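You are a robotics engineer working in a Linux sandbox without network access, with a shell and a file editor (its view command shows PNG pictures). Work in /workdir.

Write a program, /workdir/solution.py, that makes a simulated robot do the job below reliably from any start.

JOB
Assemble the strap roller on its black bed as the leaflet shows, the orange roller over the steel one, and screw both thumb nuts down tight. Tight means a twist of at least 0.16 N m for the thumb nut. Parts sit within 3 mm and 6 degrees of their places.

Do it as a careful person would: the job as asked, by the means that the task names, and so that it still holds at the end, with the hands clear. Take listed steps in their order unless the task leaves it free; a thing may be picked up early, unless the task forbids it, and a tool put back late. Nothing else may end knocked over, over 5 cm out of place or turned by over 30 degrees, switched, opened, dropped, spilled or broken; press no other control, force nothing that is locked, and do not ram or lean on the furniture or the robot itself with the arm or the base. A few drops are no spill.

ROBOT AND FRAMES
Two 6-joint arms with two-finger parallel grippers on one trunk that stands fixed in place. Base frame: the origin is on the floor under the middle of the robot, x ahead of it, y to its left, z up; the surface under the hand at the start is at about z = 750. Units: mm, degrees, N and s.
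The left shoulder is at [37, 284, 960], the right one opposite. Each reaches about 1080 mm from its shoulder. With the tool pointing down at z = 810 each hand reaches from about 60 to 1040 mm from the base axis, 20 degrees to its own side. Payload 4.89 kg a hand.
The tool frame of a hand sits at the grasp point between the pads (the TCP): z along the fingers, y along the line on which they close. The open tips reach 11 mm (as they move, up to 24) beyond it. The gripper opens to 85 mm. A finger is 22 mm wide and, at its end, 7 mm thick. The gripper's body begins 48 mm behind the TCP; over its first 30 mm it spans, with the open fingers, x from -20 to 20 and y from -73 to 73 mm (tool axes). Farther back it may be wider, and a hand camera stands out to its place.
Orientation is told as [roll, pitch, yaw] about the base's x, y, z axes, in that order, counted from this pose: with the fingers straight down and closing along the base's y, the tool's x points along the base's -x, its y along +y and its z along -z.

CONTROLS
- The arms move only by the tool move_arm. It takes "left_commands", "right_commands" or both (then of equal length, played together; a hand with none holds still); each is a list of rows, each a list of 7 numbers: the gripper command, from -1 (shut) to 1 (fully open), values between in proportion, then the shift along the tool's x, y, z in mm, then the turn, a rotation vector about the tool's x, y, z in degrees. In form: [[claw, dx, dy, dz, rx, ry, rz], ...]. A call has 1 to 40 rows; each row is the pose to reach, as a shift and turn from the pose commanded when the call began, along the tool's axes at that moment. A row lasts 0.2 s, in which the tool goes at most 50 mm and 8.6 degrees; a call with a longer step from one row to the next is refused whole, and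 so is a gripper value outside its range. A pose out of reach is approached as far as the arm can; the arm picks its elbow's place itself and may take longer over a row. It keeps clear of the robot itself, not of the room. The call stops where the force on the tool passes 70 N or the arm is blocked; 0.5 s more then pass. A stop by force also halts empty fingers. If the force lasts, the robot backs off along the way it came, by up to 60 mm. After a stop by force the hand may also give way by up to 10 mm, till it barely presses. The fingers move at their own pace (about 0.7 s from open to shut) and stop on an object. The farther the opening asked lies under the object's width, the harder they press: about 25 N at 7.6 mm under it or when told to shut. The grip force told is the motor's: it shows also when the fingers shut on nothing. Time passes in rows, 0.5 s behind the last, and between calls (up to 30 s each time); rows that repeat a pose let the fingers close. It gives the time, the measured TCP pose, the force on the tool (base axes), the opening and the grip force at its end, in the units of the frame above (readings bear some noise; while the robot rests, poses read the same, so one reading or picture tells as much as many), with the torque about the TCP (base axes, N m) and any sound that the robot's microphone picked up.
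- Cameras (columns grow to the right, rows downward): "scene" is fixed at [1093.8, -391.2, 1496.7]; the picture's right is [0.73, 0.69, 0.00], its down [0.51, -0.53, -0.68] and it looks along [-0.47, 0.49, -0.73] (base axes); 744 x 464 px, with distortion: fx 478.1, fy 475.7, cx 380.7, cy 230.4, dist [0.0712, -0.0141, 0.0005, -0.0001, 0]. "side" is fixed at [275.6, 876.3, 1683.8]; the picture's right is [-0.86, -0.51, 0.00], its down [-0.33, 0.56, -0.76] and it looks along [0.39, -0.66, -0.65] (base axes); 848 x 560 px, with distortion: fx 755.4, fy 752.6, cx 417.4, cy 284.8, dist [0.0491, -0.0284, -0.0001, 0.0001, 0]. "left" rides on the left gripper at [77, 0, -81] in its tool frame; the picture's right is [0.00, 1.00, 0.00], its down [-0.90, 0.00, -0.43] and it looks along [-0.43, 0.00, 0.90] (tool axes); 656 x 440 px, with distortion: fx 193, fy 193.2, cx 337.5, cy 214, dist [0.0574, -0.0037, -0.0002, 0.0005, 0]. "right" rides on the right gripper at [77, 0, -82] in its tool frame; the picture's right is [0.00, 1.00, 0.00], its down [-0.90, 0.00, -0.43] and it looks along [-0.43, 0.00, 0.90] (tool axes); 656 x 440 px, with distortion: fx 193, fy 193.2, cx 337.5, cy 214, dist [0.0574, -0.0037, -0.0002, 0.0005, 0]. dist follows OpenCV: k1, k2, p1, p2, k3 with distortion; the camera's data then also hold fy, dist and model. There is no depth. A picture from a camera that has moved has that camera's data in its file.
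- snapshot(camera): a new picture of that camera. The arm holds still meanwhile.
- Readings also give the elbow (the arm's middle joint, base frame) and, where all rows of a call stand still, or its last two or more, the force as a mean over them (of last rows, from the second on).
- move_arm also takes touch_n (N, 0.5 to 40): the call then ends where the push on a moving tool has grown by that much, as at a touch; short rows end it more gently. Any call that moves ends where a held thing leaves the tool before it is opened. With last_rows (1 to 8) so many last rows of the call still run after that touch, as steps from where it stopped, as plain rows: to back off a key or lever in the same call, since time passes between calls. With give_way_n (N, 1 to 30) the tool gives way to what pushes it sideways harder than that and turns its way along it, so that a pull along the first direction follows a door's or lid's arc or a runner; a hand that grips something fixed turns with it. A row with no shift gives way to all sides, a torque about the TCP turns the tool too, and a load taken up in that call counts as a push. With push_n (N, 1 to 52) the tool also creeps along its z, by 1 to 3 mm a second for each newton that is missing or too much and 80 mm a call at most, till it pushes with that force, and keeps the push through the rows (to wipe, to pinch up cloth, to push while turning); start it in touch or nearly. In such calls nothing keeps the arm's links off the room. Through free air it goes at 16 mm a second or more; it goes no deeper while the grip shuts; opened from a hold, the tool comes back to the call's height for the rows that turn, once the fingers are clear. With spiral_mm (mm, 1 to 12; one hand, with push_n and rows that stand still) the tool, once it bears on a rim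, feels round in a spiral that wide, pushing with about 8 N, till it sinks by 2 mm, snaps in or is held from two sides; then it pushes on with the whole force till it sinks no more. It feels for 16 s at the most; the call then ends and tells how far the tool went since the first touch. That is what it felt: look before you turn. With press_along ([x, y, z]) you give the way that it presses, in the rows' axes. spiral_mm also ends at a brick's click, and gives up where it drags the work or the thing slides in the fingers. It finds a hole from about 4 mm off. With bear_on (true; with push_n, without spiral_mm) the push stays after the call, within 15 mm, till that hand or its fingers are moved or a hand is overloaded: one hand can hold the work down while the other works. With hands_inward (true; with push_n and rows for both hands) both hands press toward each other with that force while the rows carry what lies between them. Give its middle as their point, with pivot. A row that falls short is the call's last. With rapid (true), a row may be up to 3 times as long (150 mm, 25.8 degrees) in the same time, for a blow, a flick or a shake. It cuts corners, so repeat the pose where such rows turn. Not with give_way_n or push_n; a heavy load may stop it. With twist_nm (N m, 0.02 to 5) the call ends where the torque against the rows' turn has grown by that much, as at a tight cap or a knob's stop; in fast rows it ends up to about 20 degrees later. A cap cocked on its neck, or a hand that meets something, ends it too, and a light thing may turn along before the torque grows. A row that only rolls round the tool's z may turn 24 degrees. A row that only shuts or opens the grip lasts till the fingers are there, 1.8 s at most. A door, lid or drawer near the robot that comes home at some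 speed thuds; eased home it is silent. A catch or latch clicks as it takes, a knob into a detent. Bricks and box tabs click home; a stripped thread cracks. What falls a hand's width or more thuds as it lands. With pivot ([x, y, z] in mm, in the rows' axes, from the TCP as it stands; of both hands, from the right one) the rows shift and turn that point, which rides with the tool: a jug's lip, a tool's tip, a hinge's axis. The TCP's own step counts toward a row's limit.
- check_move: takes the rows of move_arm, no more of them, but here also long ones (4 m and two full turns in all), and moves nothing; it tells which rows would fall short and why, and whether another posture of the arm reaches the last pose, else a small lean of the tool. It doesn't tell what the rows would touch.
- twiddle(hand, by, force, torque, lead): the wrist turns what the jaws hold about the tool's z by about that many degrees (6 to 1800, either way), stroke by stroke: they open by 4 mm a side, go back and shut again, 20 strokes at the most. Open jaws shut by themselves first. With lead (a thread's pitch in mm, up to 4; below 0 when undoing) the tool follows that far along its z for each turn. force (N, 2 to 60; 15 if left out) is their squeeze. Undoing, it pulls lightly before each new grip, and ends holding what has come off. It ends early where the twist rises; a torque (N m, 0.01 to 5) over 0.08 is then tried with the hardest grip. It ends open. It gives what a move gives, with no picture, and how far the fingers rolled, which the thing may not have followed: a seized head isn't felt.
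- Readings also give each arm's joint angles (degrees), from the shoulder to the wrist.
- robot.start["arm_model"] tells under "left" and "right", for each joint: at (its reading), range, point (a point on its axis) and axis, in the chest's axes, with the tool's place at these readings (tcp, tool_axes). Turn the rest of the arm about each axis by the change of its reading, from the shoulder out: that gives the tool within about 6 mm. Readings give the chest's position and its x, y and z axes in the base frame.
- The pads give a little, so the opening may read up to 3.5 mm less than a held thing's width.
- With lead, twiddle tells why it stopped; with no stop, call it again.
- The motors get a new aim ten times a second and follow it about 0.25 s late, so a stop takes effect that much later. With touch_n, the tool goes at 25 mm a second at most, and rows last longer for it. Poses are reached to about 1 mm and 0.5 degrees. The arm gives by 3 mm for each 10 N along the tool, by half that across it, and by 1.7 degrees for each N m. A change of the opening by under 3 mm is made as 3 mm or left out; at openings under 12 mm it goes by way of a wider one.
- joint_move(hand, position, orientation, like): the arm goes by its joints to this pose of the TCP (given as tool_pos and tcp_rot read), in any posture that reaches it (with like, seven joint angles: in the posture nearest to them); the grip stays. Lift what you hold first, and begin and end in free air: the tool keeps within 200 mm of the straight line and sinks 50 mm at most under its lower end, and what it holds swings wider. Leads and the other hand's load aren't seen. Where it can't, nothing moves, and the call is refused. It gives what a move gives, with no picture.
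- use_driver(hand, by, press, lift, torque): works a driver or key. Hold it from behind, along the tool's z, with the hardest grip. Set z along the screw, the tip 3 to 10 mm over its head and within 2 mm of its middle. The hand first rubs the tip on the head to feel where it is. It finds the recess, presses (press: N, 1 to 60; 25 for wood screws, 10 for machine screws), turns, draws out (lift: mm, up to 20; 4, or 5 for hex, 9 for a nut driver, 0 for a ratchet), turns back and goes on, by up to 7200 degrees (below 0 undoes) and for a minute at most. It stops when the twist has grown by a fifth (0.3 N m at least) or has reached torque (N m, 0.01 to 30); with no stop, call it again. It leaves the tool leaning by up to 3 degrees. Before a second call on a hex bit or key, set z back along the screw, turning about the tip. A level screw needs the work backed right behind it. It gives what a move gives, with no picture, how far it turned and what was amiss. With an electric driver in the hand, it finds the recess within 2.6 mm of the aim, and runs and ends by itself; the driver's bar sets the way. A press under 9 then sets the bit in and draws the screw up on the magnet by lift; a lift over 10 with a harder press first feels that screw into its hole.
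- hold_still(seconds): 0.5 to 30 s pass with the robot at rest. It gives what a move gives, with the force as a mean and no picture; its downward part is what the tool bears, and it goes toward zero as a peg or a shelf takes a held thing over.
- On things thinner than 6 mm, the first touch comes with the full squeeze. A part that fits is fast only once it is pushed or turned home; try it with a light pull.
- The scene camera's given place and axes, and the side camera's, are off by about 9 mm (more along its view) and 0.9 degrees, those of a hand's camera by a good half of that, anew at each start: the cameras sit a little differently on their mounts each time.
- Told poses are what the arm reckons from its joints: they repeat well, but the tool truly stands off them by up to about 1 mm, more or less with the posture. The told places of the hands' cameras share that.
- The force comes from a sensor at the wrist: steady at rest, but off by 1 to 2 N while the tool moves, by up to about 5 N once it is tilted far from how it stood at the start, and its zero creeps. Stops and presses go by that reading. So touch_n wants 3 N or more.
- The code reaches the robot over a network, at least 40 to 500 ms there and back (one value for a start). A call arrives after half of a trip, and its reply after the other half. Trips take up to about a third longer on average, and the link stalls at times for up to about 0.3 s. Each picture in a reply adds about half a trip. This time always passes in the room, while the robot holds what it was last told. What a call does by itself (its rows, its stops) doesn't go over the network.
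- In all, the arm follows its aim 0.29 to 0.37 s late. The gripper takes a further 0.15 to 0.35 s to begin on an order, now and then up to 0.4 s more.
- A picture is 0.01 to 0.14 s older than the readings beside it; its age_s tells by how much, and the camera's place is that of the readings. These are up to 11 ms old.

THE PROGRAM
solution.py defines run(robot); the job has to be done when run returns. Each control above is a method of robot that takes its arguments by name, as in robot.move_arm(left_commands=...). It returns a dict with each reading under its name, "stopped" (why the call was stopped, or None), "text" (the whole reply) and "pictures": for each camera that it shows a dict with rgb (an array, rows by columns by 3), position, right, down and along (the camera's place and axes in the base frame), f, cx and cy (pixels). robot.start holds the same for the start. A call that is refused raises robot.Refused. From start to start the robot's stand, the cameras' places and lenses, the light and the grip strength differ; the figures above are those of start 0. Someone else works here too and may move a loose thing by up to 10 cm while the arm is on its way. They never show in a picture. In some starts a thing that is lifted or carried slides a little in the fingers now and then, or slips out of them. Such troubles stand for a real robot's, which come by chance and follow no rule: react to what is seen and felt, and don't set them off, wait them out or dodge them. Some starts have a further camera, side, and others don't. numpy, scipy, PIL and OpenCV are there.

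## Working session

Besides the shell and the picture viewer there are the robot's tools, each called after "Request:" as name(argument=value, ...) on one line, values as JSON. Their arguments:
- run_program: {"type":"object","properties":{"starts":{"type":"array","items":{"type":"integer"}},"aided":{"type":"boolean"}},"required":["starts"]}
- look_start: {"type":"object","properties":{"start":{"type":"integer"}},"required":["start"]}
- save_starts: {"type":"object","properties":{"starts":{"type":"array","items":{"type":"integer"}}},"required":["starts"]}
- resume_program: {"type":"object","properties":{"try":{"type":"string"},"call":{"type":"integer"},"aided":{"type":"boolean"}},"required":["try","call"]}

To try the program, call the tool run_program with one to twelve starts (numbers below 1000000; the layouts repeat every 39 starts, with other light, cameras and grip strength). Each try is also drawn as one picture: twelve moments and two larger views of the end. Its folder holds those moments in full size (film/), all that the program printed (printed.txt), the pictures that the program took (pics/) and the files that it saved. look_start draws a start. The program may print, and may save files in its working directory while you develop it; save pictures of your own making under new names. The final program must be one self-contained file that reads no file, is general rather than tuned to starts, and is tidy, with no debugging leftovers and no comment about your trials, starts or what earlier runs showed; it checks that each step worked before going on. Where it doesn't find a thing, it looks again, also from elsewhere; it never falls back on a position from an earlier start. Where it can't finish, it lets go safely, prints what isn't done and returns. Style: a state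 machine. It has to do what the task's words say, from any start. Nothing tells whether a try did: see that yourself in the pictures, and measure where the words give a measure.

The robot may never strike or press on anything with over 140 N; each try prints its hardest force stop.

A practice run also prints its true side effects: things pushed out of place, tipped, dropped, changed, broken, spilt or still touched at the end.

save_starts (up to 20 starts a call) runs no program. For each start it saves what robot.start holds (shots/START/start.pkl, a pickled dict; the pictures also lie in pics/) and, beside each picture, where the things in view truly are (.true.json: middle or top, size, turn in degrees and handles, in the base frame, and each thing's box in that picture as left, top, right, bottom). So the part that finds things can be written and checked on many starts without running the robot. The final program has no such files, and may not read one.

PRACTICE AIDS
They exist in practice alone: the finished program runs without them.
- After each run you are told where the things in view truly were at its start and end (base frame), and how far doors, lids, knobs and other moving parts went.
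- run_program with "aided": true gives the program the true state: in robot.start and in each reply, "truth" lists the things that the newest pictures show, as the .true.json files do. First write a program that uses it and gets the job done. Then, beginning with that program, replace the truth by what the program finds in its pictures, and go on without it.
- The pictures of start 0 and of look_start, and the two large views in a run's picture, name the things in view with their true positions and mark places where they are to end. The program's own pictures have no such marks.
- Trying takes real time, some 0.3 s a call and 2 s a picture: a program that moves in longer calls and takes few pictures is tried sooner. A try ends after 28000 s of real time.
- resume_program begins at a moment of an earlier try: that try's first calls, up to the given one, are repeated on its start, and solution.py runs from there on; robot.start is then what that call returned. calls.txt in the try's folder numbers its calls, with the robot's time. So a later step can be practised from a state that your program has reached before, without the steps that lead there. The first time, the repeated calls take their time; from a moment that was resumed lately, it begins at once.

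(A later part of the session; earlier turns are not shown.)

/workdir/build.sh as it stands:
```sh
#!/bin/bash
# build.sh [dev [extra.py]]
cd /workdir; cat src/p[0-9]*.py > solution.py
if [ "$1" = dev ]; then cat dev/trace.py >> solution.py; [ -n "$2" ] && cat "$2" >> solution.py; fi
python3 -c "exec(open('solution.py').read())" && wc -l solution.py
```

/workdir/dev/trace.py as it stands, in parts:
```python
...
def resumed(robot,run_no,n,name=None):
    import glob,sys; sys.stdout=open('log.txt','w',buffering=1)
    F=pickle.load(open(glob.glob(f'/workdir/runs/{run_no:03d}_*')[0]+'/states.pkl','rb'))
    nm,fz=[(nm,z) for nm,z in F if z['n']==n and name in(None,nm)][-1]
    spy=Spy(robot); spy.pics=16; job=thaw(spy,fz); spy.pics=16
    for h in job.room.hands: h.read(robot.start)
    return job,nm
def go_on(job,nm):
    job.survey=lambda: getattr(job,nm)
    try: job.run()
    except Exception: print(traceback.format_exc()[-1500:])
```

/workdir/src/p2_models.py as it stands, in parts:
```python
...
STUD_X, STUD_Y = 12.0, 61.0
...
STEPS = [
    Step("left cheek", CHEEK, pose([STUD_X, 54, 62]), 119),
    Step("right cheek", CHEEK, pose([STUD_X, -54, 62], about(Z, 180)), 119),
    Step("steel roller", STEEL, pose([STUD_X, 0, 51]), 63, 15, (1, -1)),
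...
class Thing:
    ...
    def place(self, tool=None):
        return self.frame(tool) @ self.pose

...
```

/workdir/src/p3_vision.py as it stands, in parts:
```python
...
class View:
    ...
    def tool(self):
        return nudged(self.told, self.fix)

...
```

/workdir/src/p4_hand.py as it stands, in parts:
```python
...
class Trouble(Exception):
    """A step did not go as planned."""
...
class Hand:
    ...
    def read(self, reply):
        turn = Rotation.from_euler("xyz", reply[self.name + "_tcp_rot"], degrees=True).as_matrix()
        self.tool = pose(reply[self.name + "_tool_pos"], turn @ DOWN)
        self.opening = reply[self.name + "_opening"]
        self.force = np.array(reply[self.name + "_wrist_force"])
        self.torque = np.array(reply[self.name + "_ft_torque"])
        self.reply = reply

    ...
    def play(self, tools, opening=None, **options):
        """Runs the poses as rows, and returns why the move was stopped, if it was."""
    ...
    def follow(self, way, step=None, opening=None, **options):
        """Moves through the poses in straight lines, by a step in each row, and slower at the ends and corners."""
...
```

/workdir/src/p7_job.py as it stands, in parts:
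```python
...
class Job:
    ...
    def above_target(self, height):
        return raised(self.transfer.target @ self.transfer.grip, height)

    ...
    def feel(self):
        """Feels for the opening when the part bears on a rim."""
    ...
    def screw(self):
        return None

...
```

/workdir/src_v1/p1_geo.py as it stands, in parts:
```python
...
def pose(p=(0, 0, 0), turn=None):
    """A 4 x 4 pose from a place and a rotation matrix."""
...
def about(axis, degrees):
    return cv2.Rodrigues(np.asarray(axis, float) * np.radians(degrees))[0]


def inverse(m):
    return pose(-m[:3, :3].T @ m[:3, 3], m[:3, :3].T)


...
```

```bash
cd /workdir; cat src/p7*.py dev/trace.py dev/x1.py dev/lib.py
```

```text
# ---------------------------------------------------------------- the job

TOUCH = 5.0          # N
PATIENCE = 3         # troubles borne in one step


class Job:
    """The state machine. Each state is a method that returns the next."""

    def __init__(self, robot):
        self.robot, self.room = robot, Room(robot)
        self.step = self.part = self.transfer = None
        self.troubles, self.felt = Counter(), False

    def run(self):
        state = self.survey
        while state:
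            try:
                state = state()
            except (Trouble, self.robot.Refused) as trouble:
                self.troubles[self.step] += 1
                print(f"{self.step.name if self.step else 'survey'}: {trouble}")
                state = self.recover if self.troubles[self.step] <= PATIENCE else None

    @property
    def hand(self):
        return self.transfer.hand

    def mounted(self, step):
        return next((part for part in self.room.parts if part.step is step), None)

    def cheeks(self):
        return [self.mounted(STEPS[side < 0]) for side in self.step.slots]

    @property
    def seat(self):
        """The step's seat, shifted by the play of the cheeks whose slots lead to it."""
        mouth = [0, -11, 37]
        shifts = [apply(cheek.pose, mouth) - apply(cheek.step.seat, mouth) for cheek in self.cheeks()] or [np.zeros(3)]
        return self.room.bed.pose @ shifted(self.step.seat, np.mean(shifts, 0) * [1, 1, 0])

    @property
    def entry(self):
        """How far above its target the part first meets something."""
        return self.step.entry if self.transfer.to_seat else 0.0

    @property
    def height(self):
        return self.part.place()[2, 3] - self.transfer.target[2, 3]

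    def above_target(self, height):
        return raised(self.transfer.target @ self.transfer.grip, height)

    def lift_for(self, part):
        """How far a part has to rise to come free: a part in or near its seat must leave its guides."""
        offset = part.place()[:3, 3] - self.seat[:3, 3]
        return max(LIFT, self.step.entry + 8 - offset[2]) if np.linalg.norm(offset[:2]) < 15 else LIFT

    def plan(self, part):
        room = self.room
        return plan_transfer(part, self.step, self.seat, room.hands, room.board.pose, room.obstacles(part), self.lift_for(part))

    def slack_at(self, tool):
        """The widest opening beyond the part's width that leaves the hand as much room as it can have."""
        gaps = {slack: min(6.0, clearance(self.hand, tool, self.transfer.width, 0, self.room.obstacles(self.part), slack))
                for slack in (SLACK, 10.0, 16.0)}
        return max(slack for slack, gap in gaps.items() if gap >= gaps[SLACK] - 0.5)

    def survey(self):
        self.room.find_bed()
        self.room.find_parts(self.room.calibrate())
        return self.choose

    def choose(self):
        parts = self.room.parts
        self.step = next((step for step in STEPS if not self.mounted(step)), None)
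        if self.step is None:
            return self.finish
        loose = [part for part in parts if part.kind is self.step.kind and part.step is None]
        for self.part in loose:
            if self.part.pose is None:
                return self.search
        for self.part in sorted(loose, key=lambda part: np.linalg.norm(part.pose[:3, 3] - self.seat[:3, 3])):
            self.transfer = self.plan(self.part)
            if self.transfer:
                return self.approach
        raise Trouble("no grip is free")

    def search(self):
        self.room.search(self.part)
        return self.choose

    def approach(self):
        """Goes to the start of the way in, and makes sure from there that the part lies where it is thought to."""
        room, hand, part, transfer = self.room, self.hand, self.part, self.transfer
        tool = transfer.source @ transfer.grip
        room.travel(hand, way_out(hand, tool)[-1], transfer.width + self.slack_at(tool))
        if not room.confirm(part, hand.look()) or mismatch(part.kind, part.pose, transfer.source) > 5:
            return self.choose
        part.pose = transfer.source = nearest_alike(part.kind, part.pose, transfer.source[:3, :3])
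        return self.grasp

    def grasp(self):
        hand, part, transfer = self.hand, self.part, self.transfer
        tool = transfer.source @ transfer.grip
        halfway, start = way_out(hand, tool)
        hand.follow([start], 8.0)
        if hand.follow([halfway, tool], 4.0, touch_n=TOUCH):
            raise Trouble("the fingers met something on their way in")
        hand.set_fingers(0.0)
        if not -3.5 < hand.opening - transfer.width < 2:
            raise Trouble("the fingers did not close on the part")
        lift = self.lift_for(part)
        part.hand_over(hand)
        part.pose[1, 3] = inverse(transfer.grip)[1, 3]
        hand.follow([raised(hand.aim, lift)], 8.0)
        return self.carry

    def carry(self):
        """Brings the part beside its target, so that the camera sees both."""
        hand, obstacles = self.hand, self.room.obstacles()
        above = self.above_target(self.entry + 16)
        for aside in (40, 20, 0):
            tool = hand.within_reach(shifted(above, -aside * unit(above[:3, 0] * [1, 1, 0])))
            body = Boxes.join([hand.body(tool, hand.opening), self.part.kind.shape.body.at(self.part.place(tool))])
            if body.gap(obstacles) > 6:
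                break
        self.room.travel(hand, tool)
        return self.align

    def align(self):
        """Measures the part and its target in one picture, and holds the part right above the target."""
        room, hand, part, transfer = self.room, self.hand, self.part, self.transfer
        view = hand.look()
        room.measure_held(view)
        if mismatch(part.kind, inverse(transfer.grip), part.pose) > 4:
            return self.replan
        if transfer.to_seat:
            if not room.track_bed(view):
                raise Trouble("the bed is not where it was")
            fit([view], room.things, {room.bed: SLIDING / 3, **{cheek: IN_ITS_SEAT for cheek in self.cheeks()}})
            transfer.target = nearest_alike(part.kind, self.seat, transfer.target[:3, :3])
        transfer.grip, self.felt = inverse(part.pose), False
        hand.follow([hand.within_reach(self.above_target(self.entry + 14)), self.above_target(self.entry + 4)], 10.0)
        hand.settle(self.above_target(self.entry + 4))
        return self.lower

    def replan(self):
        transfer = self.plan(self.part)
        if transfer is None:
            raise Trouble("the part cannot be set down as it sits in the fingers")
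        self.transfer = transfer
        return self.carry

    def lower(self):
        """Lowers the part by touch, slowly where it enters its guides and where it lands."""
        hand, threaded = self.hand, self.part.kind is NUT and self.transfer.to_seat
        bottom = self.entry if threaded else 0.0
        for height, step in ((self.entry - self.step.lead_in - 3, 1.5), (15.0, 5.0), (-3.0, 1.5)):
            drop = self.height - max(height, bottom - 5)
            if drop > 1 and hand.follow([raised(hand.aim, -drop)], step, touch_n=TOUCH):
                break
        if self.height > bottom + 2:
            return self.feel
        return self.screw if threaded else self.release

    def feel(self):
        """Feels for the opening when the part bears on a rim."""
        hand = self.hand
        if self.felt or self.height < self.entry - self.step.lead_in:
            raise Trouble("the part does not go in")
        self.felt = True
        hand.play([hand.aim] * 2, push_n=10.0, spiral_mm=2.5, press_along=(-hand.tool[2, :3]).tolist())
        return self.lower

    def screw(self):
        return None

    def release(self):
        hand = self.hand
        opening = self.transfer.width + min(10.0, self.slack_at(hand.tool))
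        self.part.hand_over()
        hand.set_fingers(opening)
        hand.follow(way_out(hand, hand.aim), 12.0)
        return self.check

    def check(self):
        """Looks at the part that was let go; it counts as mounted only where it is seen in its seat."""
        room, part, view = self.room, self.part, self.hand.look()
        if not self.transfer.to_seat:
            room.confirm(part, view)
        elif room.track_bed(view) and room.confirm(part, view, ANY_WAY / 6) and mismatch(part.kind, part.pose, self.seat) < 3:
            part.hand_over(base=room.bed)
            part.step = self.step
        else:
            raise Trouble("the part is not in its seat")
        return self.choose

    def recover(self):
        """Takes the hand out of its tight spot, and goes on from what is known."""
        if self.transfer is None:
            return self.survey if self.step is None else self.choose
        hand = self.hand
        if hand.held:
            hand.follow([hand.within_reach(raised(hand.aim, self.lift_for(hand.held)))], 8.0)
            return self.carry
        hand.set_fingers(max(hand.opening, self.transfer.width) + 4)
        hand.follow(way_out(hand, hand.aim), 12.0)
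        self.transfer = None
        return self.choose

    def finish(self):
        for hand in self.room.hands:
            self.room.park(hand)


def run(robot):
    Job(robot).run()


# ---- development tracing
import pickle, time, traceback
np.set_printoptions(precision=2, suppress=True, linewidth=200)
NAMES={CHEEK:'cheek',STEEL:'steel',RUBBER:'rubber',PAD:'pad',BRIDGE:'bridge',NUT:'nut',GUIDE:'guide',BED:'bed',BOARD:'board'}
def p6(m): return np.r_[m[:3,3],np.degrees(rotvec(m[:3,:3]))]
def t6(t): return np.r_[t[:3],np.degrees(t[3:])]
class Spy:
    def __init__(s,robot): s.r=robot; s.start=robot.start; s.Refused=robot.Refused; s.n=0; s.pics=0; s.clock=0; s.seen=set(); s.shots=[]
    def __getattr__(s,name):
        f=getattr(s.r,name)
        def g(**kw):
            s.n+=1; r=f(**kw); s.clock=r.get('clock',s.clock)
            if name=='snapshot':
                s.pics+=1; h=kw['camera']; print(f"    #{s.n} pic {s.pics} {h}",s.last[h+'_tool_pos'],s.last[h+'_wrist_force'])
                s.shots.append({k:v for k,v in s.last.items() if k not in('pictures','text')}); pickle.dump(s.shots,open('shots.pkl','wb'))
                for t in r.get('truth') or []:
                    c=tuple(t['centre'])
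                    if c not in s.seen and s.pics>15 and 'yaw' in t: print('      TRUTH',t['name'],c,t.get('yaw'),t.get('tilt'))
                    s.seen.add(c)
                return r
            s.last=r
            if name=='hold_still': return r
            h=kw.get('hand') or ('left' if 'left_commands' in kw else 'right')
            o={k:(np.round(v,2).tolist() if not isinstance(v,(str,bool)) else v) for k,v in kw.items() if not k.endswith('commands') and k!='hand'}
            print(f"    #{s.n} t={r['clock']} {name[:4]} {h[0]} n={len(kw.get(h+'_commands',[]))} {o or ''} p={r[h+'_tool_pos']} r={r[h+'_tcp_rot']} F={r[h+'_wrist_force']} T={r[h+'_ft_torque']} o={r[h+'_opening']}", (r['stopped'] or '').split('; the commanded')[0].replace('the force on the tool changed by as much as was asked','TOUCH'))
            extra=[l for l in r['text'].split('\n') if not l.startswith(('left_','right_','clock','chest'))]
            if name!='move_arm' or 'spiral_mm' in kw or 'sound' in r['text'] or 'heard' in r['text']: print('      TEXT',' | '.join(extra)[:700])
            return r
        return g
def wrap(cls,name,after):
    f=getattr(cls,name)
    def g(self,*a,**k):
        t=time.process_time(); r=f(self,*a,**k); after(self,a,r,time.process_time()-t); return r
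    g.__name__=name; setattr(cls,name,g)
_best=best_pose
def best_pose(thing,places,views,scene,spread):
    r=_best(thing,places,views,scene,spread)
    if r[1] is not None: print(f"      best {NAMES[thing.kind]} of {len(places)} ev={r[0]:.2f}",p6(r[1]),'' if thing.pose is None else f"d={t6(difference(r[1],thing.pose))}")
    else: print(f"      best {NAMES[thing.kind]} of {len(places)} none")
    return r
_plan=plan_transfer
def plan_transfer(part,step,*a,**k):
    t=time.process_time(); r=_plan(part,step,*a,**k)
    if r: print(f"  PLAN {step.name} {r.hand.name} w{r.width} cost {r.cost:.1f} lean {lean_of(r.source@r.grip,-1):.0f} {lean_of(r.target@r.grip,-1):.0f} seat={r.to_seat} target",p6(r.target),f"{time.process_time()-t:.1f}s")
    else: print('  PLAN none',step.name)
    return r
def _cal(s,a,r,t):
    print(f'  CAL {t:.1f}s bed',p6(s.bed.pose),'board',p6(s.board.pose),[t6(h.mount_error) for h in s.hands])
    for p in s.parts:
        if p.pose is not None: print('     ',NAMES[p.kind],p6(p.pose))
wrap(Room,'calibrate',_cal); wrap(Room,'find_parts',_cal)
wrap(Hand,'settle',lambda s,a,r,t:print('      settled err',t6(difference(s.tool,a[0]))))
STATES=[n for n in 'survey choose search approach grasp carry align lower feel screw release check finish tighten recover give_up start_thread run_down inspect replan'.split() if hasattr(Job,n)]
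def freeze(job):
    rm=job.room; ix=lambda l,x: None if x is None else l.index(x); tr=job.transfer
    return dict(n=job.robot.n,hands=[{k:v for k,v in vars(h).items() if k not in('robot','held','reply')} for h in rm.hands],
        things=[dict(vars(t),kind=None,holder=ix(rm.hands,t.holder),base=ix(rm.things,t.base),step=ix(STEPS,t.step)) for t in rm.things],step=ix(STEPS,job.step),part=ix(rm.things,job.part),
        level=rm.level,extra={k:v for k,v in vars(job).items() if isinstance(v,(bool,int,float,str))},transfer=tr and dict(vars(tr),hand=ix(rm.hands,tr.hand)))
import copy
FROZEN=[]
def state(name):
    f=getattr(Job,name)
    def g(self,*a):
        print(f"== {name} [{self.step.name if self.step else ''}] #{self.robot.n} t={self.robot.clock}")
        FROZEN.append((name,copy.deepcopy(freeze(self)))); pickle.dump(FROZEN,open('states.pkl','wb'))
        try: r=f(self,*a)
        except Trouble as e: print('  TROUBLE',repr(e)); raise
        if name in('lower','feel','screw') and self.part.holder: print('      height',round(self.height,2),'off',t6(difference(self.part.place(),self.transfer.target)))
        if name=='check' and self.part.pose is not None and self.transfer.to_seat: print('      CHECK',self.step.name,'off',t6(difference(nearest_alike(self.part.kind,self.part.place(),self.seat[:3,:3]),self.seat)),'seated',self.part.step is not None)
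        return r
    g.__name__=name; setattr(Job,name,g)
for _n in STATES: state(_n)
def thaw(robot,fz):
    job=Job.__new__(Job); real=robot.start
    robot.start=pickle.load(open('/workdir/shots/0/start.pkl','rb')); Job.__init__(job,robot); robot.start=real; rm=job.room; robot.n=fz['n']
    for h,d in zip(rm.hands,fz['hands']): vars(h).update(d)
    for t,d in zip(rm.things,fz['things']):
        vars(t).update(d,kind=t.kind,holder=None if d['holder'] is None else rm.hands[d['holder']],base=None if d['base'] is None else rm.bed,step=None if d['step'] is None else STEPS[d['step']])
        if t.holder: t.holder.held=t
    job.step=None if fz['step'] is None else STEPS[fz['step']]; job.part=None if fz['part'] is None else rm.things[fz['part']]
    rm.level=fz['level']; vars(job).update(fz['extra'])
    if fz['transfer']: job.transfer=Transfer(**dict(fz['transfer'],hand=rm.hands[fz['transfer']['hand']]))
    return job
def run(robot):
    import sys; sys.stdout=open('log.txt','w',buffering=1)
    try: Job(Spy(robot)).run()
    except Exception: print(traceback.format_exc()[-1500:])
def resumed(robot,run_no,n,name=None):
    import glob,sys; sys.stdout=open('log.txt','w',buffering=1)
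    F=pickle.load(open(glob.glob(f'/workdir/runs/{run_no:03d}_*')[0]+'/states.pkl','rb'))
    nm,fz=[(nm,z) for nm,z in F if z['n']==n and name in(None,nm)][-1]
    spy=Spy(robot); spy.pics=16; job=thaw(spy,fz); spy.pics=16
    for h in job.room.hands: h.read(robot.start)
    return job,nm
def go_on(job,nm):
    job.survey=lambda: getattr(job,nm)
    try: job.run()
    except Exception: print(traceback.format_exc()[-1500:])
def run(robot):
    job,nm=resumed(robot,11,61,'feel'); h=job.hand; base=h.aim
    def rep(): print('      height',round(job.height,2),'off',t6(difference(job.part.place(),job.transfer.target)))
    for k,off in enumerate([(0,0),(-.7,-.3),(.6,-1.4),(.8,0.3),(-.5,-1.4),(0,.2),(.8,-.5),(0,.2)]):
        if k:
            h.follow([raised(base,4)],8); h.settle(shifted(raised(base,4),[*off,0])); h.follow([raised(h.aim,-8)],1.5,touch_n=5); rep()
        if job.height<98.5: continue
        if k<6:
            c=raised(h.aim,-2.0); a=np.radians(np.arange(18)*50); r=np.linspace(.5,1.6,18)
            h.play([shifted(c,[q*np.cos(b),q*np.sin(b),0]) for q,b in zip(r,a)]+[c]*2); rep()
            h.follow([raised(h.aim,-4)],1.5,touch_n=5); rep()
        else:
            h.follow([raised(h.aim,-10)],1.5,touch_n=18); rep()
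import glob,pickle,json,time,sys
for f in sorted(glob.glob('/workdir/src/p[0-9]*.py')): exec(compile(open(f).read(),f,'exec'))
from PIL import Image
class FakeRobot:
    def __init__(s,start): s.start=start
def overlay(view,scene,crop=None,scale=3):
    im=cv2.resize(np.clip(view.image,0,255).astype(np.uint8),None,fx=scale,fy=scale,interpolation=cv2.INTER_CUBIC)
    for t in scene:
        if t.pose is None or t.holder not in (None,view.hand): continue
        idx,_=view.showing(t,scene)
        if len(idx)==0: continue
        for u in view.project(apply(t.place(view.tool),t.kind.shape.points[idx]))[0]:
            cv2.circle(im,(int(((u[0]+.5)*scale-.5)*16),int(((u[1]+.5)*scale-.5)*16)),14,(255,0,255),-1,cv2.LINE_AA,4)
    if crop: im=im[crop[1]*scale:crop[3]*scale,crop[0]*scale:crop[2]*scale]
    return np.ascontiguousarray(im[::-1,::-1])
def save(ims,name,cols=2):
    ims=list(ims)
    while len(ims)%cols: ims.append(ims[0]*0)
    Image.fromarray(np.vstack([np.hstack(ims[i:i+cols]) for i in range(0,len(ims),cols)])).save('/workdir/v/'+name+'.png')
LAYOUT=[(CHEEK,45,150,37,0),(CHEEK,45,-132,37,-90),(STEEL,57,-235,19,0),(RUBBER,-3,-235,19,0),(PAD,-37,150,14,0),(PAD,-37,-127,14,0),(BRIDGE,-55,-245,14,0),(NUT,57,-330,8.5,15),(NUT,57,-390,8.5,15),(GUIDE,-30,-380,23.5,90)]
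BEDS=[(760,155),(860,105),(760,55),(810,155),(810,105),(860,5),(810,55),(760,105)]
def bed_of(s):
    for f in glob.glob(f'/workdir/shots/{s%39}/pics/*.true.json'):
        for t in json.load(open(f))['things']:
            if t['name']=='rubber roller': return (t['centre'][0]+3,t['centre'][1]+235)
def true_scene(b):
    B=pose([b[0],b[1],774]); return [Thing(BED,B),Thing(BOARD,B)]+[Thing(k,B@pose([x,y,z],about(Z,a))) for k,x,y,z,a in LAYOUT]
NAMES={CHEEK:'cheek',STEEL:'steel',RUBBER:'rubber',PAD:'pad',BRIDGE:'bridge',NUT:'nut',GUIDE:'guide',BED:'bed',BOARD:'board'}
def load_run(run,start=None):
    """job states and pictures of a dev run"""
    d=glob.glob(f'/workdir/runs/{run:03d}_*')[0]
    return d,pickle.load(open(d+'/states.pkl','rb'))
def pic_of(d,n):
    f=sorted(glob.glob(f'{d}/pics/{n:03d}_*.png'))[0]; p=json.load(open(f[:-4]+'.json')); p['rgb']=np.array(Image.open(f).convert('RGB')); return f.split('_')[-1][:-4],p
exec(open('/workdir/dev/trace.py').read())
class Quiet:
    def __init__(s): s.start=None; s.n=0; s.Refused=Exception
def pics_of(d):
    return [f for f in sorted(glob.glob(d+'/pics/*.png')) if not f.split('/')[-1].startswith('000_')]
def pic(d,k):
    f=pics_of(d)[k-1]; p=json.load(open(f[:-4]+'.json')); p['rgb']=np.array(Image.open(f).convert('RGB')); return f.split('_')[-1][:-4],p
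def job_at(run,n,name=None):
    d,F=load_run(run); fz=[z for nm,z in F if z['n']<=n and name in(None,nm)][-1]
    return d,thaw(Quiet(),copy.deepcopy(fz))
def view_at(job,d,k):
    nm,p=pic(d,k); h=job.room.hands[nm=='right']
    h.read(pickle.load(open(d+'/shots.pkl','rb'))[k-1])
    return View(h,p)
```

View /workdir/start0/pics/000_scene.png

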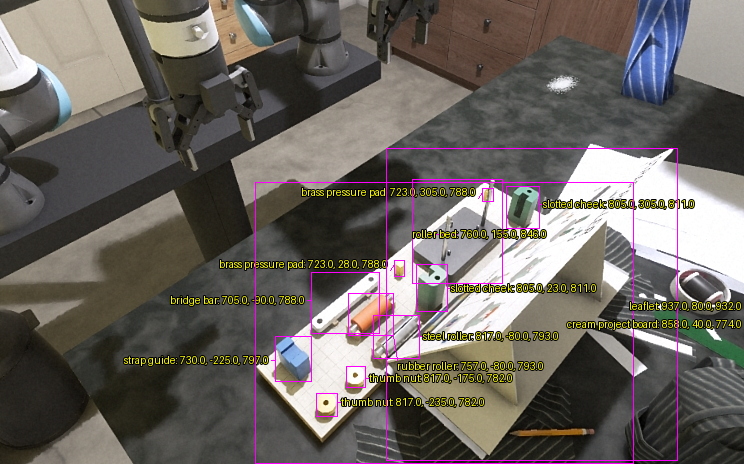

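View /workdir/start0/pics/000_side.png

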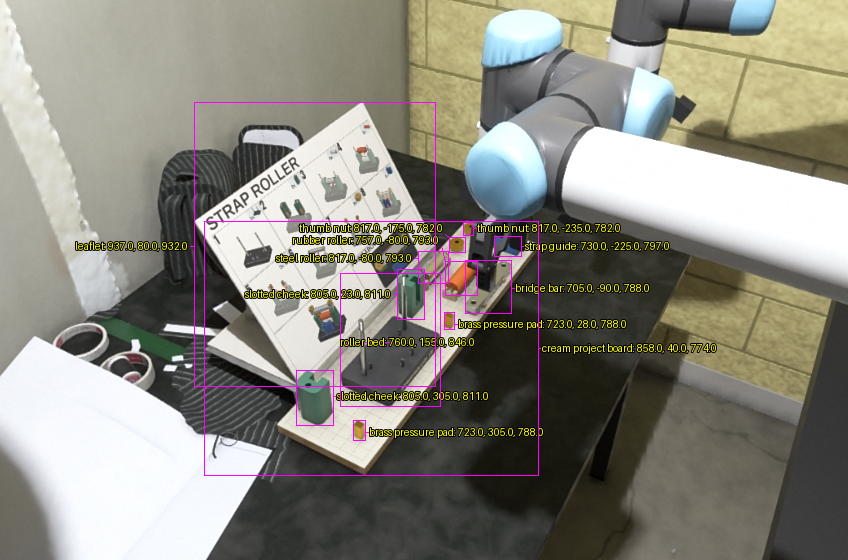

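```bash
cd /workdir; ls runs/012_start18 runs/011_start18; cat runs/012_start18/log.txt runs/012_start18/printed.txt 2>/dev/null | cut -c1-420 | head -60; echo; tail -50 runs/011_start18/log.txt runs/011_start18/printed.txt | cut -c1-300
```

```text
runs/011_start18:
calls.txt
film
film.png
log.txt
pics
printed.txt
shots.pkl
solution.py
states.pkl

runs/012_start18:
calls.txt
film
film.png
log.txt
printed.txt
solution.py
    #62 t=127.5 move l n=2 {'push_n': 9.0, 'spiral_mm': 1.5, 'press_along': [-0.13, -0.0, 0.99]} p=[772.9, 103.9, 894.2] r=[0.0, 7.2, -90.1] F=[-0.6, 0.2, -1.6] T=[-0.06, -0.08, 0.01] o=41.9 
      TEXT left joints allow a turn about the tool's z of: [100.0, -240.0] | the left tool went since the first touch: [1.4, 0.3, -79.7]
      height 19.64 off [ 1.5   0.72 19.64 -0.02 -0.11 -0.16]
    #63 t=130.4 move l n=11  p=[772.9, 103.9, 977.7] r=[0.0, 7.2, -90.1] F=[-0.1, -0.4, -2.1] T=[0.03, -0.02, -0.01] o=41.9 
    #64 t=131.4 move l n=1  p=[771.1, 103.2, 977.9] r=[0.5, 7.3, -89.6] F=[2.8, 1.2, -1.7] T=[0.01, -0.26, -0.05] o=41.9 
    #65 t=132.5 move l n=2  p=[771.3, 103.0, 977.8] r=[0.1, 7.2, -90.3] F=[5.4, 1.1, -3.9] T=[0.03, -0.35, -0.07] o=41.9 
      settled err [ 0.81  0.33 -0.14 -0.02 -0.21 -0.38]
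    #66 t=134.4 move l n=6 {'touch_n': 5} p=[771.2, 102.3, 974.2] r=[0.1, 7.3, -90.4] F=[2.5, -1.0, -2.4] T=[0.01, -0.34, -0.06] o=41.9 stopped in row 6 (left hand): TOUCH
      height 99.65 off [-0.1  -0.82 99.65  0.08 -0.21 -0.48]
    #67 t=151.7 move l n=2 {'push_n': 9.0, 'spiral_mm': 1.5, 'press_along': [-0.13, -0.0, 0.99]} p=[773.3, 103.0, 893.8] r=[-1.5, 7.3, -89.5] F=[1.0, -0.1, -3.0] T=[-0.01, -0.19, 0.0] o=41.9 
      TEXT left joints allow a turn about the tool's z of: [100.0, -240.0] | the left tool went since the first touch: [2.0, 0.5, -80.2]
      height 19.26 off [ 0.81 -0.13 19.26  0.07  1.38  0.63]
    #68 t=154.6 move l n=11  p=[773.5, 103.2, 978.6] r=[-1.9, 7.3, -89.5] F=[-0.4, -0.2, -3.0] T=[0.02, -0.12, -0.03] o=41.9 
    #69 t=155.8 move l n=1  p=[771.8, 101.9, 977.7] r=[-0.4, 7.2, -89.8] F=[-0.6, 1.0, -2.1] T=[0.0, -0.08, -0.02] o=41.9 
      settled err [-0.49  0.13 -0.24 -0.02  0.29  0.19]
    #70 t=157.7 move l n=6 {'touch_n': 5} p=[772.1, 102.1, 970.3] r=[-0.5, 7.1, -89.8] F=[-0.7, 0.0, -2.4] T=[0.02, -0.09, 0.01] o=41.9 
      height 95.73 off [ 0.33 -1.15 95.73 -0.12  0.39  0.2 ]
    #71 t=170.4 move l n=2 {'push_n': 9.0, 'spiral_mm': 2.5, 'press_along': [-0.12, 0.01, 0.99]} p=[772.4, 102.6, 889.0] r=[-0.5, 7.0, -89.8] F=[-0.6, 3.8, -2.6] T=[0.08, -0.26, -0.05] o=41.9 
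      TEXT left joints allow a turn about the tool's z of: [100.0, -240.0]
      height 14.41 off [ 0.63 -0.72 14.41 -0.22  0.39  0.2 ]
    #72 t=173.6 move l n=12  p=[771.8, 101.8, 979.0] r=[-0.5, 7.1, -89.8] F=[-0.2, 0.6, -2.7] T=[-0.02, -0.02, -0.02] o=41.9 
    #73 t=174.5 move l n=1  p=[771.8, 102.8, 978.4] r=[0.1, 7.4, -90.3] F=[-0.7, -0.8, -2.9] T=[0.1, -0.11, 0.0] o=41.9 
    #74 t=175.6 move l n=2  p=[772.8, 103.2, 978.0] r=[-0.1, 7.2, -89.8] F=[-0.6, -1.0, -2.2] T=[-0.08, 0.04, 0.02] o=41.9 
      settled err [ 0.31 -0.27  0.06 -0.02 -0.01  0.15]
    #75 t=177.5 move l n=6 {'touch_n': 5} p=[772.6, 102.9, 974.0] r=[-0.1, 7.4, -89.8] F=[-1.1, -0.8, -1.2] T=[0.08, -0.15, -0.01] o=41.9 stopped in row 6 (left hand): TOUCH
      height 99.46 off [ 1.1  -0.15 99.46  0.18 -0.01  0.15]
    #76 t=190.1 move l n=2 {'push_n': 9.0, 'spiral_mm': 2.5, 'press_along': [-0.13, 0.0, 0.99]} p=[772.5, 102.8, 893.5] r=[0.6, 7.0, -89.2] F=[-0.6, -0.8, -1.8] T=[0.1, -0.05, 0.01] o=41.9 
      TEXT left joints allow a turn about the tool's z of: [100.0, -240.0] | the left tool went since the first touch: [-0.1, -0.1, -80.1]
      height 18.92 off [ 1.41 -0.51 18.92 -0.22 -0.7   0.66]
tail: option used in invalid context -- 5
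```

```bash
cd /workdir; python3 - <<'E'
import re
p='src/p2_models.py'; s=open(p).read()
s=s.replace('pose([STUD_X, 54, 62]), 119),','pose([STUD_X, 54, 62]), 119, 23),').replace('about(Z, 180)), 119),','about(Z, 180)), 119, 23),')
open(p,'w').write(s)
p='src/p7_job.py'; s=open(p).read()
old=s[s.index('    def feel(self):'):s.index('    def screw(self):')]
new='''    def feel(self):
        """Feels for the opening when the part bears on a rim, and sets the part straight again."""
        hand = self.hand
        if self.spirals == SPIRALS:
            raise Trouble("the part does not go in")
        self.spirals += 1
        hand.play([hand.aim] * 2, push_n=9.0, spiral_mm=1.0 + self.spirals, press_along=(-hand.tool[2, :3]).tolist())
        straight = self.above_target(self.height + 1.0)
        straight[:2, 3] += (self.part.place() - self.transfer.target)[:2, 3] / 2
        hand.follow([straight], 8.0)
        return self.lower

'''
s=s.replace(old,new).replace('self.troubles, self.felt = Counter(), False','self.troubles, self.spirals = Counter(), 0').replace('transfer.grip, self.felt = inverse(part.pose), False','transfer.grip, self.spirals = inverse(part.pose), 0')
s=s.replace('PATIENCE = 3 ','SPIRALS = 2          # searches by feel before the part is lifted and measured anew\nPATIENCE = 3 ')
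open(p,'w').write(s)
E
cat > dev/x1.py <<'E'
def run(robot):
    job,nm=resumed(robot,11,61,'feel'); job.spirals=0
    go_on(job,nm)
E
./build.sh dev dev/x1.py
```

```text
1638 solution.py
```

Request:
resume_program(try="011_start18", call=61, aided=true)

```text
start 18: the program ran to its end; ended at 253 s after 57 calls; force stops 0; side effects: press board is still touched; picture: runs/014_start18/film.png
truly, at the start (base frame, mm): slotted cheek middle [805.0, 205.0, 811.0], turned 90.0 degrees; brass pressure pad middle [723.0, 205.0, 788.0], turned -90.0 degrees; slotted cheek middle [805.0, -77.0, 811.0], turned 0.0 degrees; brass pressure pad middle [723.0, -72.0, 788.0], turned -90.0 degrees; steel roller middle [817.0, -180.0, 793.0], turned -166.0 degrees; rubber roller middle [757.0, -180.0, 793.0], turned -166.0 degrees; bridge bar middle [705.0, -190.0, 788.0], turned -90.0 degrees; strap guide middle [730.0, -325.0, 797.0], turned 0.0 degrees; thumb nut middle [817.0, -275.0, 782.0], turned -90.0 degrees; thumb nut middle [817.0, -335.0, 782.0], turned -90.0 degrees; roller bed middle [760.0, 55.0, 846.0], turned -90.0 degrees; cream project board middle [858.0, -60.0, 774.0], turned -90.0 degrees; narrow cloth offcut middle [865.0, 271.0, 751.0], its own corners [[795.0, 325.0, 751.0], [849.0, 222.0, 752.0], [932.0, 251.0, 750.0], [934.0, 305.0, 762.0]], 100% lying open
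truly, at the end (base frame, mm): slotted cheek middle [772.0, 109.0, 836.0], turned 90.0 degrees; brass pressure pad middle [723.0, 205.0, 788.0], turned -90.0 degrees; slotted cheek middle [772.0, 2.0, 836.0], turned -89.0 degrees; brass pressure pad middle [723.0, -72.0, 788.0], turned -90.0 degrees; steel roller middle [817.0, -180.0, 793.0], turned -164.0 degrees; rubber roller middle [757.0, -180.0, 793.0], turned -164.0 degrees; bridge bar middle [705.0, -190.0, 788.0], turned -90.0 degrees; strap guide middle [730.0, -325.0, 798.0], turned 0.0 degrees; thumb nut middle [817.0, -275.0, 782.0], turned -90.0 degrees; thumb nut middle [817.0, -335.0, 782.0], turned -90.0 degrees; cream project board middle [857.0, -60.0, 774.0], turned -90.0 degrees; slanted cloth offcut middle [939.0, -323.0, 751.0], its own corners [[932.0, -256.0, 753.0], [906.0, -360.0, 753.0], [1006.0, -364.0, 752.0], [972.0, -282.0, 750.0]], 100% lying open; leaflet middle [941.0, -18.0, 932.0], turned -89.0 degrees; wide cloth panel middle [1043.0, -224.0, 751.0], its own corners [[939.0, -145.0, 750.0], [1009.0, -364.0, 753.0], [1152.0, -301.0, 750.0], [1099.0, -99.0, 750.0]], 100% lying open; rumpled cloth scrap middle [1024.0, -87.0, 752.0], its own corners [[997.0, -41.0, 752.0], [944.0, -126.0, 751.0], [1077.0, -115.0, 751.0], [1066.0, -48.0, 752.0]], 100% lying open; roller bed middle [760.0, 55.0, 846.0], turned -90.0 degrees
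```

```bash
cd /workdir; cut -c1-260 runs/014_start18/log.txt
```

```text
== feel [left cheek] #61 t=0
    #62 t=127.5 move l n=2 {'push_n': 9.0, 'spiral_mm': 2.0, 'press_along': [-0.13, -0.0, 0.99]} p=[772.3, 103.9, 893.7] r=[0.6, 7.0, -90.1] F=[-0.6, 0.3, -1.5] T=[-0.06, -0.04, 0.03] o=41.9 
      TEXT left joints allow a turn about the tool's z of: [100.0, -240.0] | the left tool went since the first touch: [0.8, 0.3, -80.2]
    #63 t=128.4 move l n=1  p=[772.6, 102.9, 894.7] r=[-0.3, 7.3, -89.7] F=[0.2, 0.3, -2.3] T=[-0.01, -0.1, -0.01] o=41.9 
      height 20.15 off [ 0.95 -0.22 20.15  0.08  0.19  0.27]
== lower [left cheek] #63 t=128.4
    #64 t=129.6 move l n=2 {'touch_n': 5.0} p=[772.3, 103.1, 889.9] r=[-0.4, 7.2, -89.7] F=[-0.6, -0.7, -1.5] T=[0.07, -0.11, 0.01] o=41.9 
    #65 t=132.8 move l n=13 {'touch_n': 5.0} p=[772.4, 103.2, 875.2] r=[-0.4, 7.2, -89.7] F=[0.2, -0.4, -1.4] T=[0.03, 0.01, 0.01] o=41.9 stopped in row 13 (left hand): TOUCH
      height 0.64 off [ 0.68  0.01  0.64 -0.02  0.29  0.29]
== release [left cheek] #65 t=132.8
    #66 t=134.4 move l n=2  p=[772.4, 103.3, 875.3] r=[-0.4, 7.2, -89.7] F=[-0.2, -0.6, 0.7] T=[0.08, -0.03, 0.01] o=52.8 
    #67 t=136.3 move l n=6  p=[772.1, 96.2, 929.4] r=[-0.4, 7.2, -89.7] F=[-0.3, -0.4, -0.2] T=[0.06, -0.05, -0.02] o=52.8 
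== check [left cheek] #67 t=136.3
    #69 pic 17 left [772.2, 96.3, 929.6] [0.0, -0.4, -0.2]
      TRUTH slotted cheek (772.0, 109.0, 836.0) 90.0 0
      TRUTH brass pressure pad (723.0, 205.0, 788.0) -90.0 0
      TRUTH slotted cheek (805.0, -77.0, 811.0) 0.0 0
      TRUTH brass pressure pad (723.0, -72.0, 788.0) -90.0 0
      TRUTH steel roller (817.0, -180.0, 793.0) -166.0 90
      TRUTH rubber roller (757.0, -180.0, 793.0) -166.0 90
      TRUTH bridge bar (705.0, -190.0, 788.0) -90.0 0
      TRUTH strap guide (730.0, -325.0, 798.0) 0.0 0
      TRUTH thumb nut (817.0, -275.0, 782.0) -90.0 0
      TRUTH thumb nut (817.0, -335.0, 782.0) -90.0 0
      TRUTH roller bed (760.0, 55.0, 846.0) -90.0 0
      TRUTH leaflet (937.0, -20.0, 932.0) -90.0 0
      TRUTH cream project board (858.0, -60.0, 774.0) -90.0 0
      best bed of 1 ev=0.68 [760.28  55.61 774.08   0.02  -0.02   0.13] d=[ 0.71  0.16  0.07  0.01 -0.02  0.01]
      best cheek of 1 ev=0.68 [771.89 109.72 837.38  -0.29  -0.1    0.1 ] d=[-0.24  0.24  0.73 -0.27 -0.39 -0.31]
      CHECK left cheek off [-0.24  0.1   1.28 -0.31 -0.08 -0.04] seated True
== choose [left cheek] #69 t=137.4
  PLAN right cheek left w42.0 cost 1.9 lean 0 0 seat=True target [ 772.38    1.61  836.07    0.03    0.03 -179.87] 0.4s
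== approach [right cheek] #69 t=137.4
    #70 t=143.1 move l n=22  p=[801.2, -77.7, 904.1] r=[0.0, 0.2, 0.4] F=[0.0, -0.1, 0.3] T=[0.0, 0.0, -0.01] o=57.6 
    #72 pic 18 left [801.4, -77.6, 904.3] [-0.2, -0.4, 0.4]
      TRUTH orange pencil (1075.0, -122.0, 754.0) -133.0 0
      best cheek of 1 ev=0.73 [805.95 -76.75 811.3   -0.01  -0.01 -89.87] d=[ 0.85  0.29  0.09  0.01 -0.    0.14]
== grasp [right cheek] #72 t=144.2
    #73 t=145.3 move l n=1  p=[802.4, -76.9, 904.4] r=[-0.1, 0.1, 0.3] F=[0.5, -0.5, 0.3] T=[0.07, 0.08, 0.01] o=57.6 
    #74 t=148.8 move l n=14 {'touch_n': 5.0} p=[802.4, -76.7, 849.1] r=[-0.1, 0.1, 0.3] F=[0.1, -0.7, 0.7] T=[0.11, 0.02, 0.0] o=57.6 
    #75 t=151.2 move l n=2  p=[802.4, -77.2, 849.4] r=[-0.2, 0.1, 0.3] F=[-0.3, -0.8, 0.2] T=[0.01, 0.05, 0.0] o=41.9 
    #76 t=152.8 move l n=4  p=[802.8, -77.1, 873.9] r=[-0.1, 0.1, 0.3] F=[-0.1, -0.3, -2.6] T=[0.05, 0.0, -0.01] o=41.9 
== carry [right cheek] #76 t=152.8
    #77 t=158.7 move l n=26  p=[773.3, -34.8, 1008.9] r=[-0.3, 0.2, -89.6] F=[0.4, -0.9, -2.4] T=[0.13, 0.06, 0.0] o=41.9 
== align [right cheek] #77 t=158.7
    #79 pic 19 left [773.4, -34.9, 1009.2] [0.4, -0.9, -2.3]
      TRUTH slotted cheek (773.0, -39.0, 971.0) -90.0 0
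      best cheek of 1 ev=0.74 [  -3.21   -0.11   37.8  -127.75  126.71   -0.39] d=[ 0.41 -0.11 -0.29  0.06 -0.12  0.3 ]
      best cheek of 4 ev=0.74 [  -2.72   -0.1    37.18 -127.51  126.63   -0.73] d=[ 0.89 -0.1  -0.91  0.07 -0.43  0.22]
      best bed of 1 ev=0.72 [760.1   55.29 773.79   0.04   0.    -0.08] d=[-0.17 -0.31 -0.29  0.02  0.02 -0.22]
    #80 t=162.2 move l n=6  p=[773.2, 4.0, 996.5] r=[-0.2, 0.1, -89.6] F=[-0.3, -0.2, -2.2] T=[0.03, -0.04, 0.01] o=41.9 
    #81 t=163.1 move l n=1  p=[773.1, 3.8, 996.3] r=[-0.2, 0.1, -89.6] F=[-0.3, -0.2, -1.9] T=[0.04, -0.04, 0.01] o=41.9 
    #82 t=164.2 move l n=2  p=[771.9, 4.2, 996.9] r=[-0.2, 0.1, -89.6] F=[0.2, -0.5, -2.2] T=[0.09, 0.03, 0.01] o=41.9 
      settled err [-0.26 -0.08  0.36 -0.16  0.07  0.02]
== lower [right cheek] #82 t=164.2
    #83 t=169.1 move l n=21 {'touch_n': 5.0} p=[772.3, 4.6, 966.2] r=[-0.2, 0.1, -89.6] F=[-0.6, -0.1, -2.1] T=[0.02, -0.1, 0.0] o=41.9 
    #84 t=173.0 move l n=16 {'touch_n': 5.0} p=[772.0, 4.8, 895.3] r=[-0.2, 0.1, -89.6] F=[0.4, -0.1, -3.0] T=[0.02, -0.09, -0.01] o=41.9 stopped in row 16 (left hand): TOUCH
      height 21.77 off [-0.21  0.41 21.77 -0.16  0.07  0.02]
== feel [right cheek] #84 t=173.0
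    #85 t=191.7 move l n=2 {'push_n': 9.0, 'spiral_mm': 2.0, 'press_along': [-0.0, 0.0, 1.0]} p=[772.7, 5.1, 873.1] r=[-0.7, -0.2, -88.5] F=[-0.7, -4.4, 1.6] T=[-0.12, -0.15, -0.04] o=41.9 
      TEXT left joints allow a turn about the tool's z of: [100.0, -240.0] | the left tool went since the first touch: [0.6, 0.2, -1.2]
    #86 t=192.7 move l n=1  p=[772.7, 5.0, 873.1] r=[-0.5, 0.0, -89.1] F=[-0.3, -2.2, 3.5] T=[-0.11, 0.01, 0.07] o=41.9 
      height -0.43 off [ 0.32  0.54 -0.43 -0.26  0.37  0.52]
== lower [right cheek] #86 t=192.7
    #87 t=193.8 move l n=2 {'touch_n': 5.0} p=[772.7, 5.0, 873.1] r=[-0.5, 0.0, -89.2] F=[-0.3, -0.6, 0.9] T=[0.07, -0.01, 0.01] o=41.9 stopped in row 2 (left hand): TOUCH
      height -0.43 off [ 0.32  0.54 -0.43 -0.26  0.37  0.42]
== release [right cheek] #87 t=193.8
    #88 t=195.3 move l n=2  p=[772.9, 5.9, 873.1] r=[-0.3, 0.5, -89.2] F=[-0.6, -0.2, -0.5] T=[0.02, -0.08, 0.0] o=51.5 
    #89 t=197.3 move l n=6  p=[773.2, 5.9, 927.5] r=[-0.3, 0.5, -89.2] F=[-0.5, -0.6, -0.7] T=[0.08, -0.09, 0.0] o=51.5 
== check [right cheek] #89 t=197.3
    #91 pic 20 left [773.2, 5.9, 927.4] [-0.3, -0.6, -0.6]
      TRUTH slotted cheek (772.0, 2.0, 836.0) -89.0 0
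      TRUTH cream project board (857.0, -60.0, 774.0) -90.0 0
      best bed of 1 ev=0.66 [760.2   55.14 773.87   0.02   0.05  -0.01] d=[ 0.13 -0.17  0.11 -0.02  0.04  0.08]
      best cheek of 1 ev=0.69 [ 772.1     1.61  835.54   -0.64   -0.07 -179.73] d=[-0.21 -0.17  0.24  0.18  0.04 -0.06]
      CHECK right cheek off [-0.14  0.5  -0.3  -0.07  0.36  0.28] seated True
== choose [right cheek] #91 t=198.3
  PLAN steel roller right w30.0 cost 4.6 lean 10 8 seat=True target [772.11  55.54 824.86   0.07  -0.03 179.99] 2.3s
== approach [steel roller] #91 t=198.3
    #92 t=205.0 move l n=17  p=[429.5, 379.6, 1099.3] r=[0.1, -0.3, 0.1] F=[0.1, -0.5, -0.3] T=[0.07, 0.01, -0.01] o=51.5 
    #93 t=208.9 move r n=16  p=[810.8, -190.8, 861.7] r=[-5.7, -7.4, 90.2] F=[-0.3, -0.2, 0.5] T=[0.01, -0.04, 0.0] o=36.8 
    #95 pic 21 right [810.7, -191.0, 861.9] [-0.5, 0.1, 0.3]
      best steel of 1 ev=0.61 [ 817.57 -180.42  792.27    0.05    0.1  -179.52] d=[-0.07  0.02 -0.12  0.02  0.    0.8 ]
== grasp [steel roller] #95 t=210.0
    #96 t=211.1 move r n=1  p=[809.4, -190.5, 862.7] r=[-6.4, -7.8, 91.3] F=[0.1, -0.2, 0.5] T=[0.02, 0.01, -0.01] o=36.8 
    #97 t=214.0 move r n=14 {'touch_n': 5.0} p=[814.2, -184.9, 825.5] r=[-6.4, -7.8, 91.3] F=[-0.3, 0.1, -0.2] T=[-0.01, -0.04, 0.0] o=36.8 stopped in row 12 (right hand): TOUCH
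  TROUBLE Trouble('the fingers met something on their way in')
steel roller: the fingers met something on their way in
== recover [steel roller] #97 t=214.0
    #98 t=215.4 move r n=2  p=[814.2, -185.0, 825.7] r=[-6.4, -7.8, 91.3] F=[-0.3, 0.0, 0.0] T=[0.0, -0.03, 0.01] o=40.8 
    #99 t=217.3 move r n=6  p=[807.7, -192.5, 880.3] r=[-6.4, -7.8, 91.3] F=[-0.1, 0.0, -0.8] T=[0.03, -0.02, 0.0] o=40.8 
== choose [steel roller] #99 t=217.3
  PLAN steel roller right w30.0 cost 4.7 lean 10 8 seat=True target [772.11  55.54 824.86   0.07  -0.03 179.99] 2.5s
== approach [steel roller] #99 t=217.3
    #100 t=221.0 move r n=2  p=[810.2, -191.2, 863.6] r=[-6.3, -7.8, 91.3] F=[-0.4, -0.2, 0.2] T=[0.02, -0.07, 0.01] o=35.5 
    #102 pic 22 right [810.2, -191.2, 863.9] [-0.3, -0.2, 0.3]
      TRUTH leaflet (938.0, -19.0, 932.0) -90.0 0
      best steel of 1 ev=0.63 [ 817.66 -180.41  792.17    9.46    0.15 -179.37] d=[ 0.08  0.01 -0.11  0.01 -0.   -0.1 ]
== grasp [steel roller] #102 t=222.1
    #103 t=223.2 move r n=1  p=[809.9, -188.8, 862.9] r=[-6.2, -7.3, 91.3] F=[0.0, -0.3, 0.4] T=[0.03, -0.01, 0.01] o=35.5 
    #104 t=226.4 move r n=14 {'touch_n': 5.0} p=[814.3, -183.3, 820.5] r=[-6.2, -7.3, 91.3] F=[0.3, -0.4, 0.0] T=[0.06, 0.04, 0.02] o=35.5 stopped in row 13 (right hand): TOUCH
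  TROUBLE Trouble('the fingers met something on their way in')
steel roller: the fingers met something on their way in
== recover [steel roller] #104 t=226.4
    #105 t=228.2 move r n=2  p=[814.3, -183.4, 820.8] r=[-6.2, -7.3, 91.3] F=[0.2, -0.3, -0.1] T=[0.05, 0.04, 0.01] o=39.7 
    #106 t=230.1 move r n=6  p=[808.3, -190.7, 875.4] r=[-6.2, -7.3, 91.3] F=[-0.3, -0.3, -0.7] T=[0.05, -0.06, 0.01] o=39.7 
== choose [steel roller] #106 t=230.1
  PLAN steel roller right w30.0 cost 4.7 lean 10 8 seat=True target [772.11  55.54 824.86   0.07  -0.03 179.99] 2.2s
== approach [steel roller] #106 t=230.1
    #107 t=234.0 move r n=1  p=[810.0, -189.1, 863.0] r=[-6.2, -7.3, 91.3] F=[0.0, 0.0, 0.9] T=[-0.02, 0.02, 0.0] o=35.5 
    #109 pic 23 right [809.9, -189.1, 863.1] [0.1, -0.1, 1.1]
      TRUTH leaflet (939.0, -19.0, 932.0) -89.0 0
      best steel of 1 ev=0.62 [ 817.39 -180.49  792.12    9.46    0.17 -179.34] d=[-0.26 -0.08 -0.05  0.01 -0.    0.03]
== grasp [steel roller] #109 t=235.1
    #110 t=236.2 move r n=1  p=[810.0, -189.1, 863.1] r=[-6.2, -7.3, 91.3] F=[0.0, -0.1, 0.9] T=[0.0, 0.02, 0.01] o=35.5 
    #111 t=239.9 move r n=14 {'touch_n': 5.0} p=[814.8, -182.0, 813.2] r=[-6.3, -7.3, 91.3] F=[-0.5, -0.4, 1.1] T=[-0.03, -0.01, 0.0] o=35.5 stopped in row 14 (right hand): TOUCH
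  TROUBLE Trouble('the fingers met something on their way in')
steel roller: the fingers met something on their way in
== recover [steel roller] #111 t=239.9
    #112 t=241.0 move r n=2  p=[814.8, -182.0, 813.2] r=[-6.3, -7.3, 91.3] F=[-0.2, -0.2, 0.2] T=[0.01, 0.02, 0.02] o=39.7 
    #113 t=243.0 move r n=6  p=[809.2, -189.7, 867.4] r=[-6.3, -7.3, 91.3] F=[-0.2, -0.1, -0.3] T=[0.02, -0.03, 0.0] o=39.7 
== choose [steel roller] #113 t=243.0
  PLAN steel roller right w30.0 cost 4.5 lean 10 8 seat=True target [772.11  55.54 824.86   0.07  -0.03 179.99] 2.3s
== approach [steel roller] #113 t=243.0
    #114 t=246.9 move r n=1  p=[809.9, -191.1, 862.5] r=[-5.8, -7.4, 91.2] F=[-0.4, 0.2, 0.2] T=[-0.05, -0.06, 0.0] o=35.5 
    #116 pic 24 right [809.9, -191.1, 862.5] [-0.5, 0.4, 0.4]
      TRUTH leaflet (941.0, -18.0, 932.0) -89.0 0
      best steel of 1 ev=0.62 [ 817.66 -180.12  792.07    9.44    0.22 -179.02] d=[ 0.27  0.37 -0.05  0.01 -0.    0.32]
== grasp [steel roller] #116 t=248.0
    #117 t=249.1 move r n=1  p=[810.0, -190.0, 862.4] r=[-5.8, -7.4, 91.2] F=[0.0, -0.2, 0.3] T=[0.0, 0.0, 0.01] o=35.5 
    #118 t=252.7 move r n=14 {'touch_n': 5.0} p=[815.3, -183.0, 813.5] r=[-5.8, -7.4, 91.2] F=[-0.2, 0.3, 0.9] T=[-0.07, -0.03, 0.0] o=36.0 stopped in row 14 (right hand): TOUCH
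  TROUBLE Trouble('the fingers met something on their way in')
steel roller: the fingers met something on their way in
```

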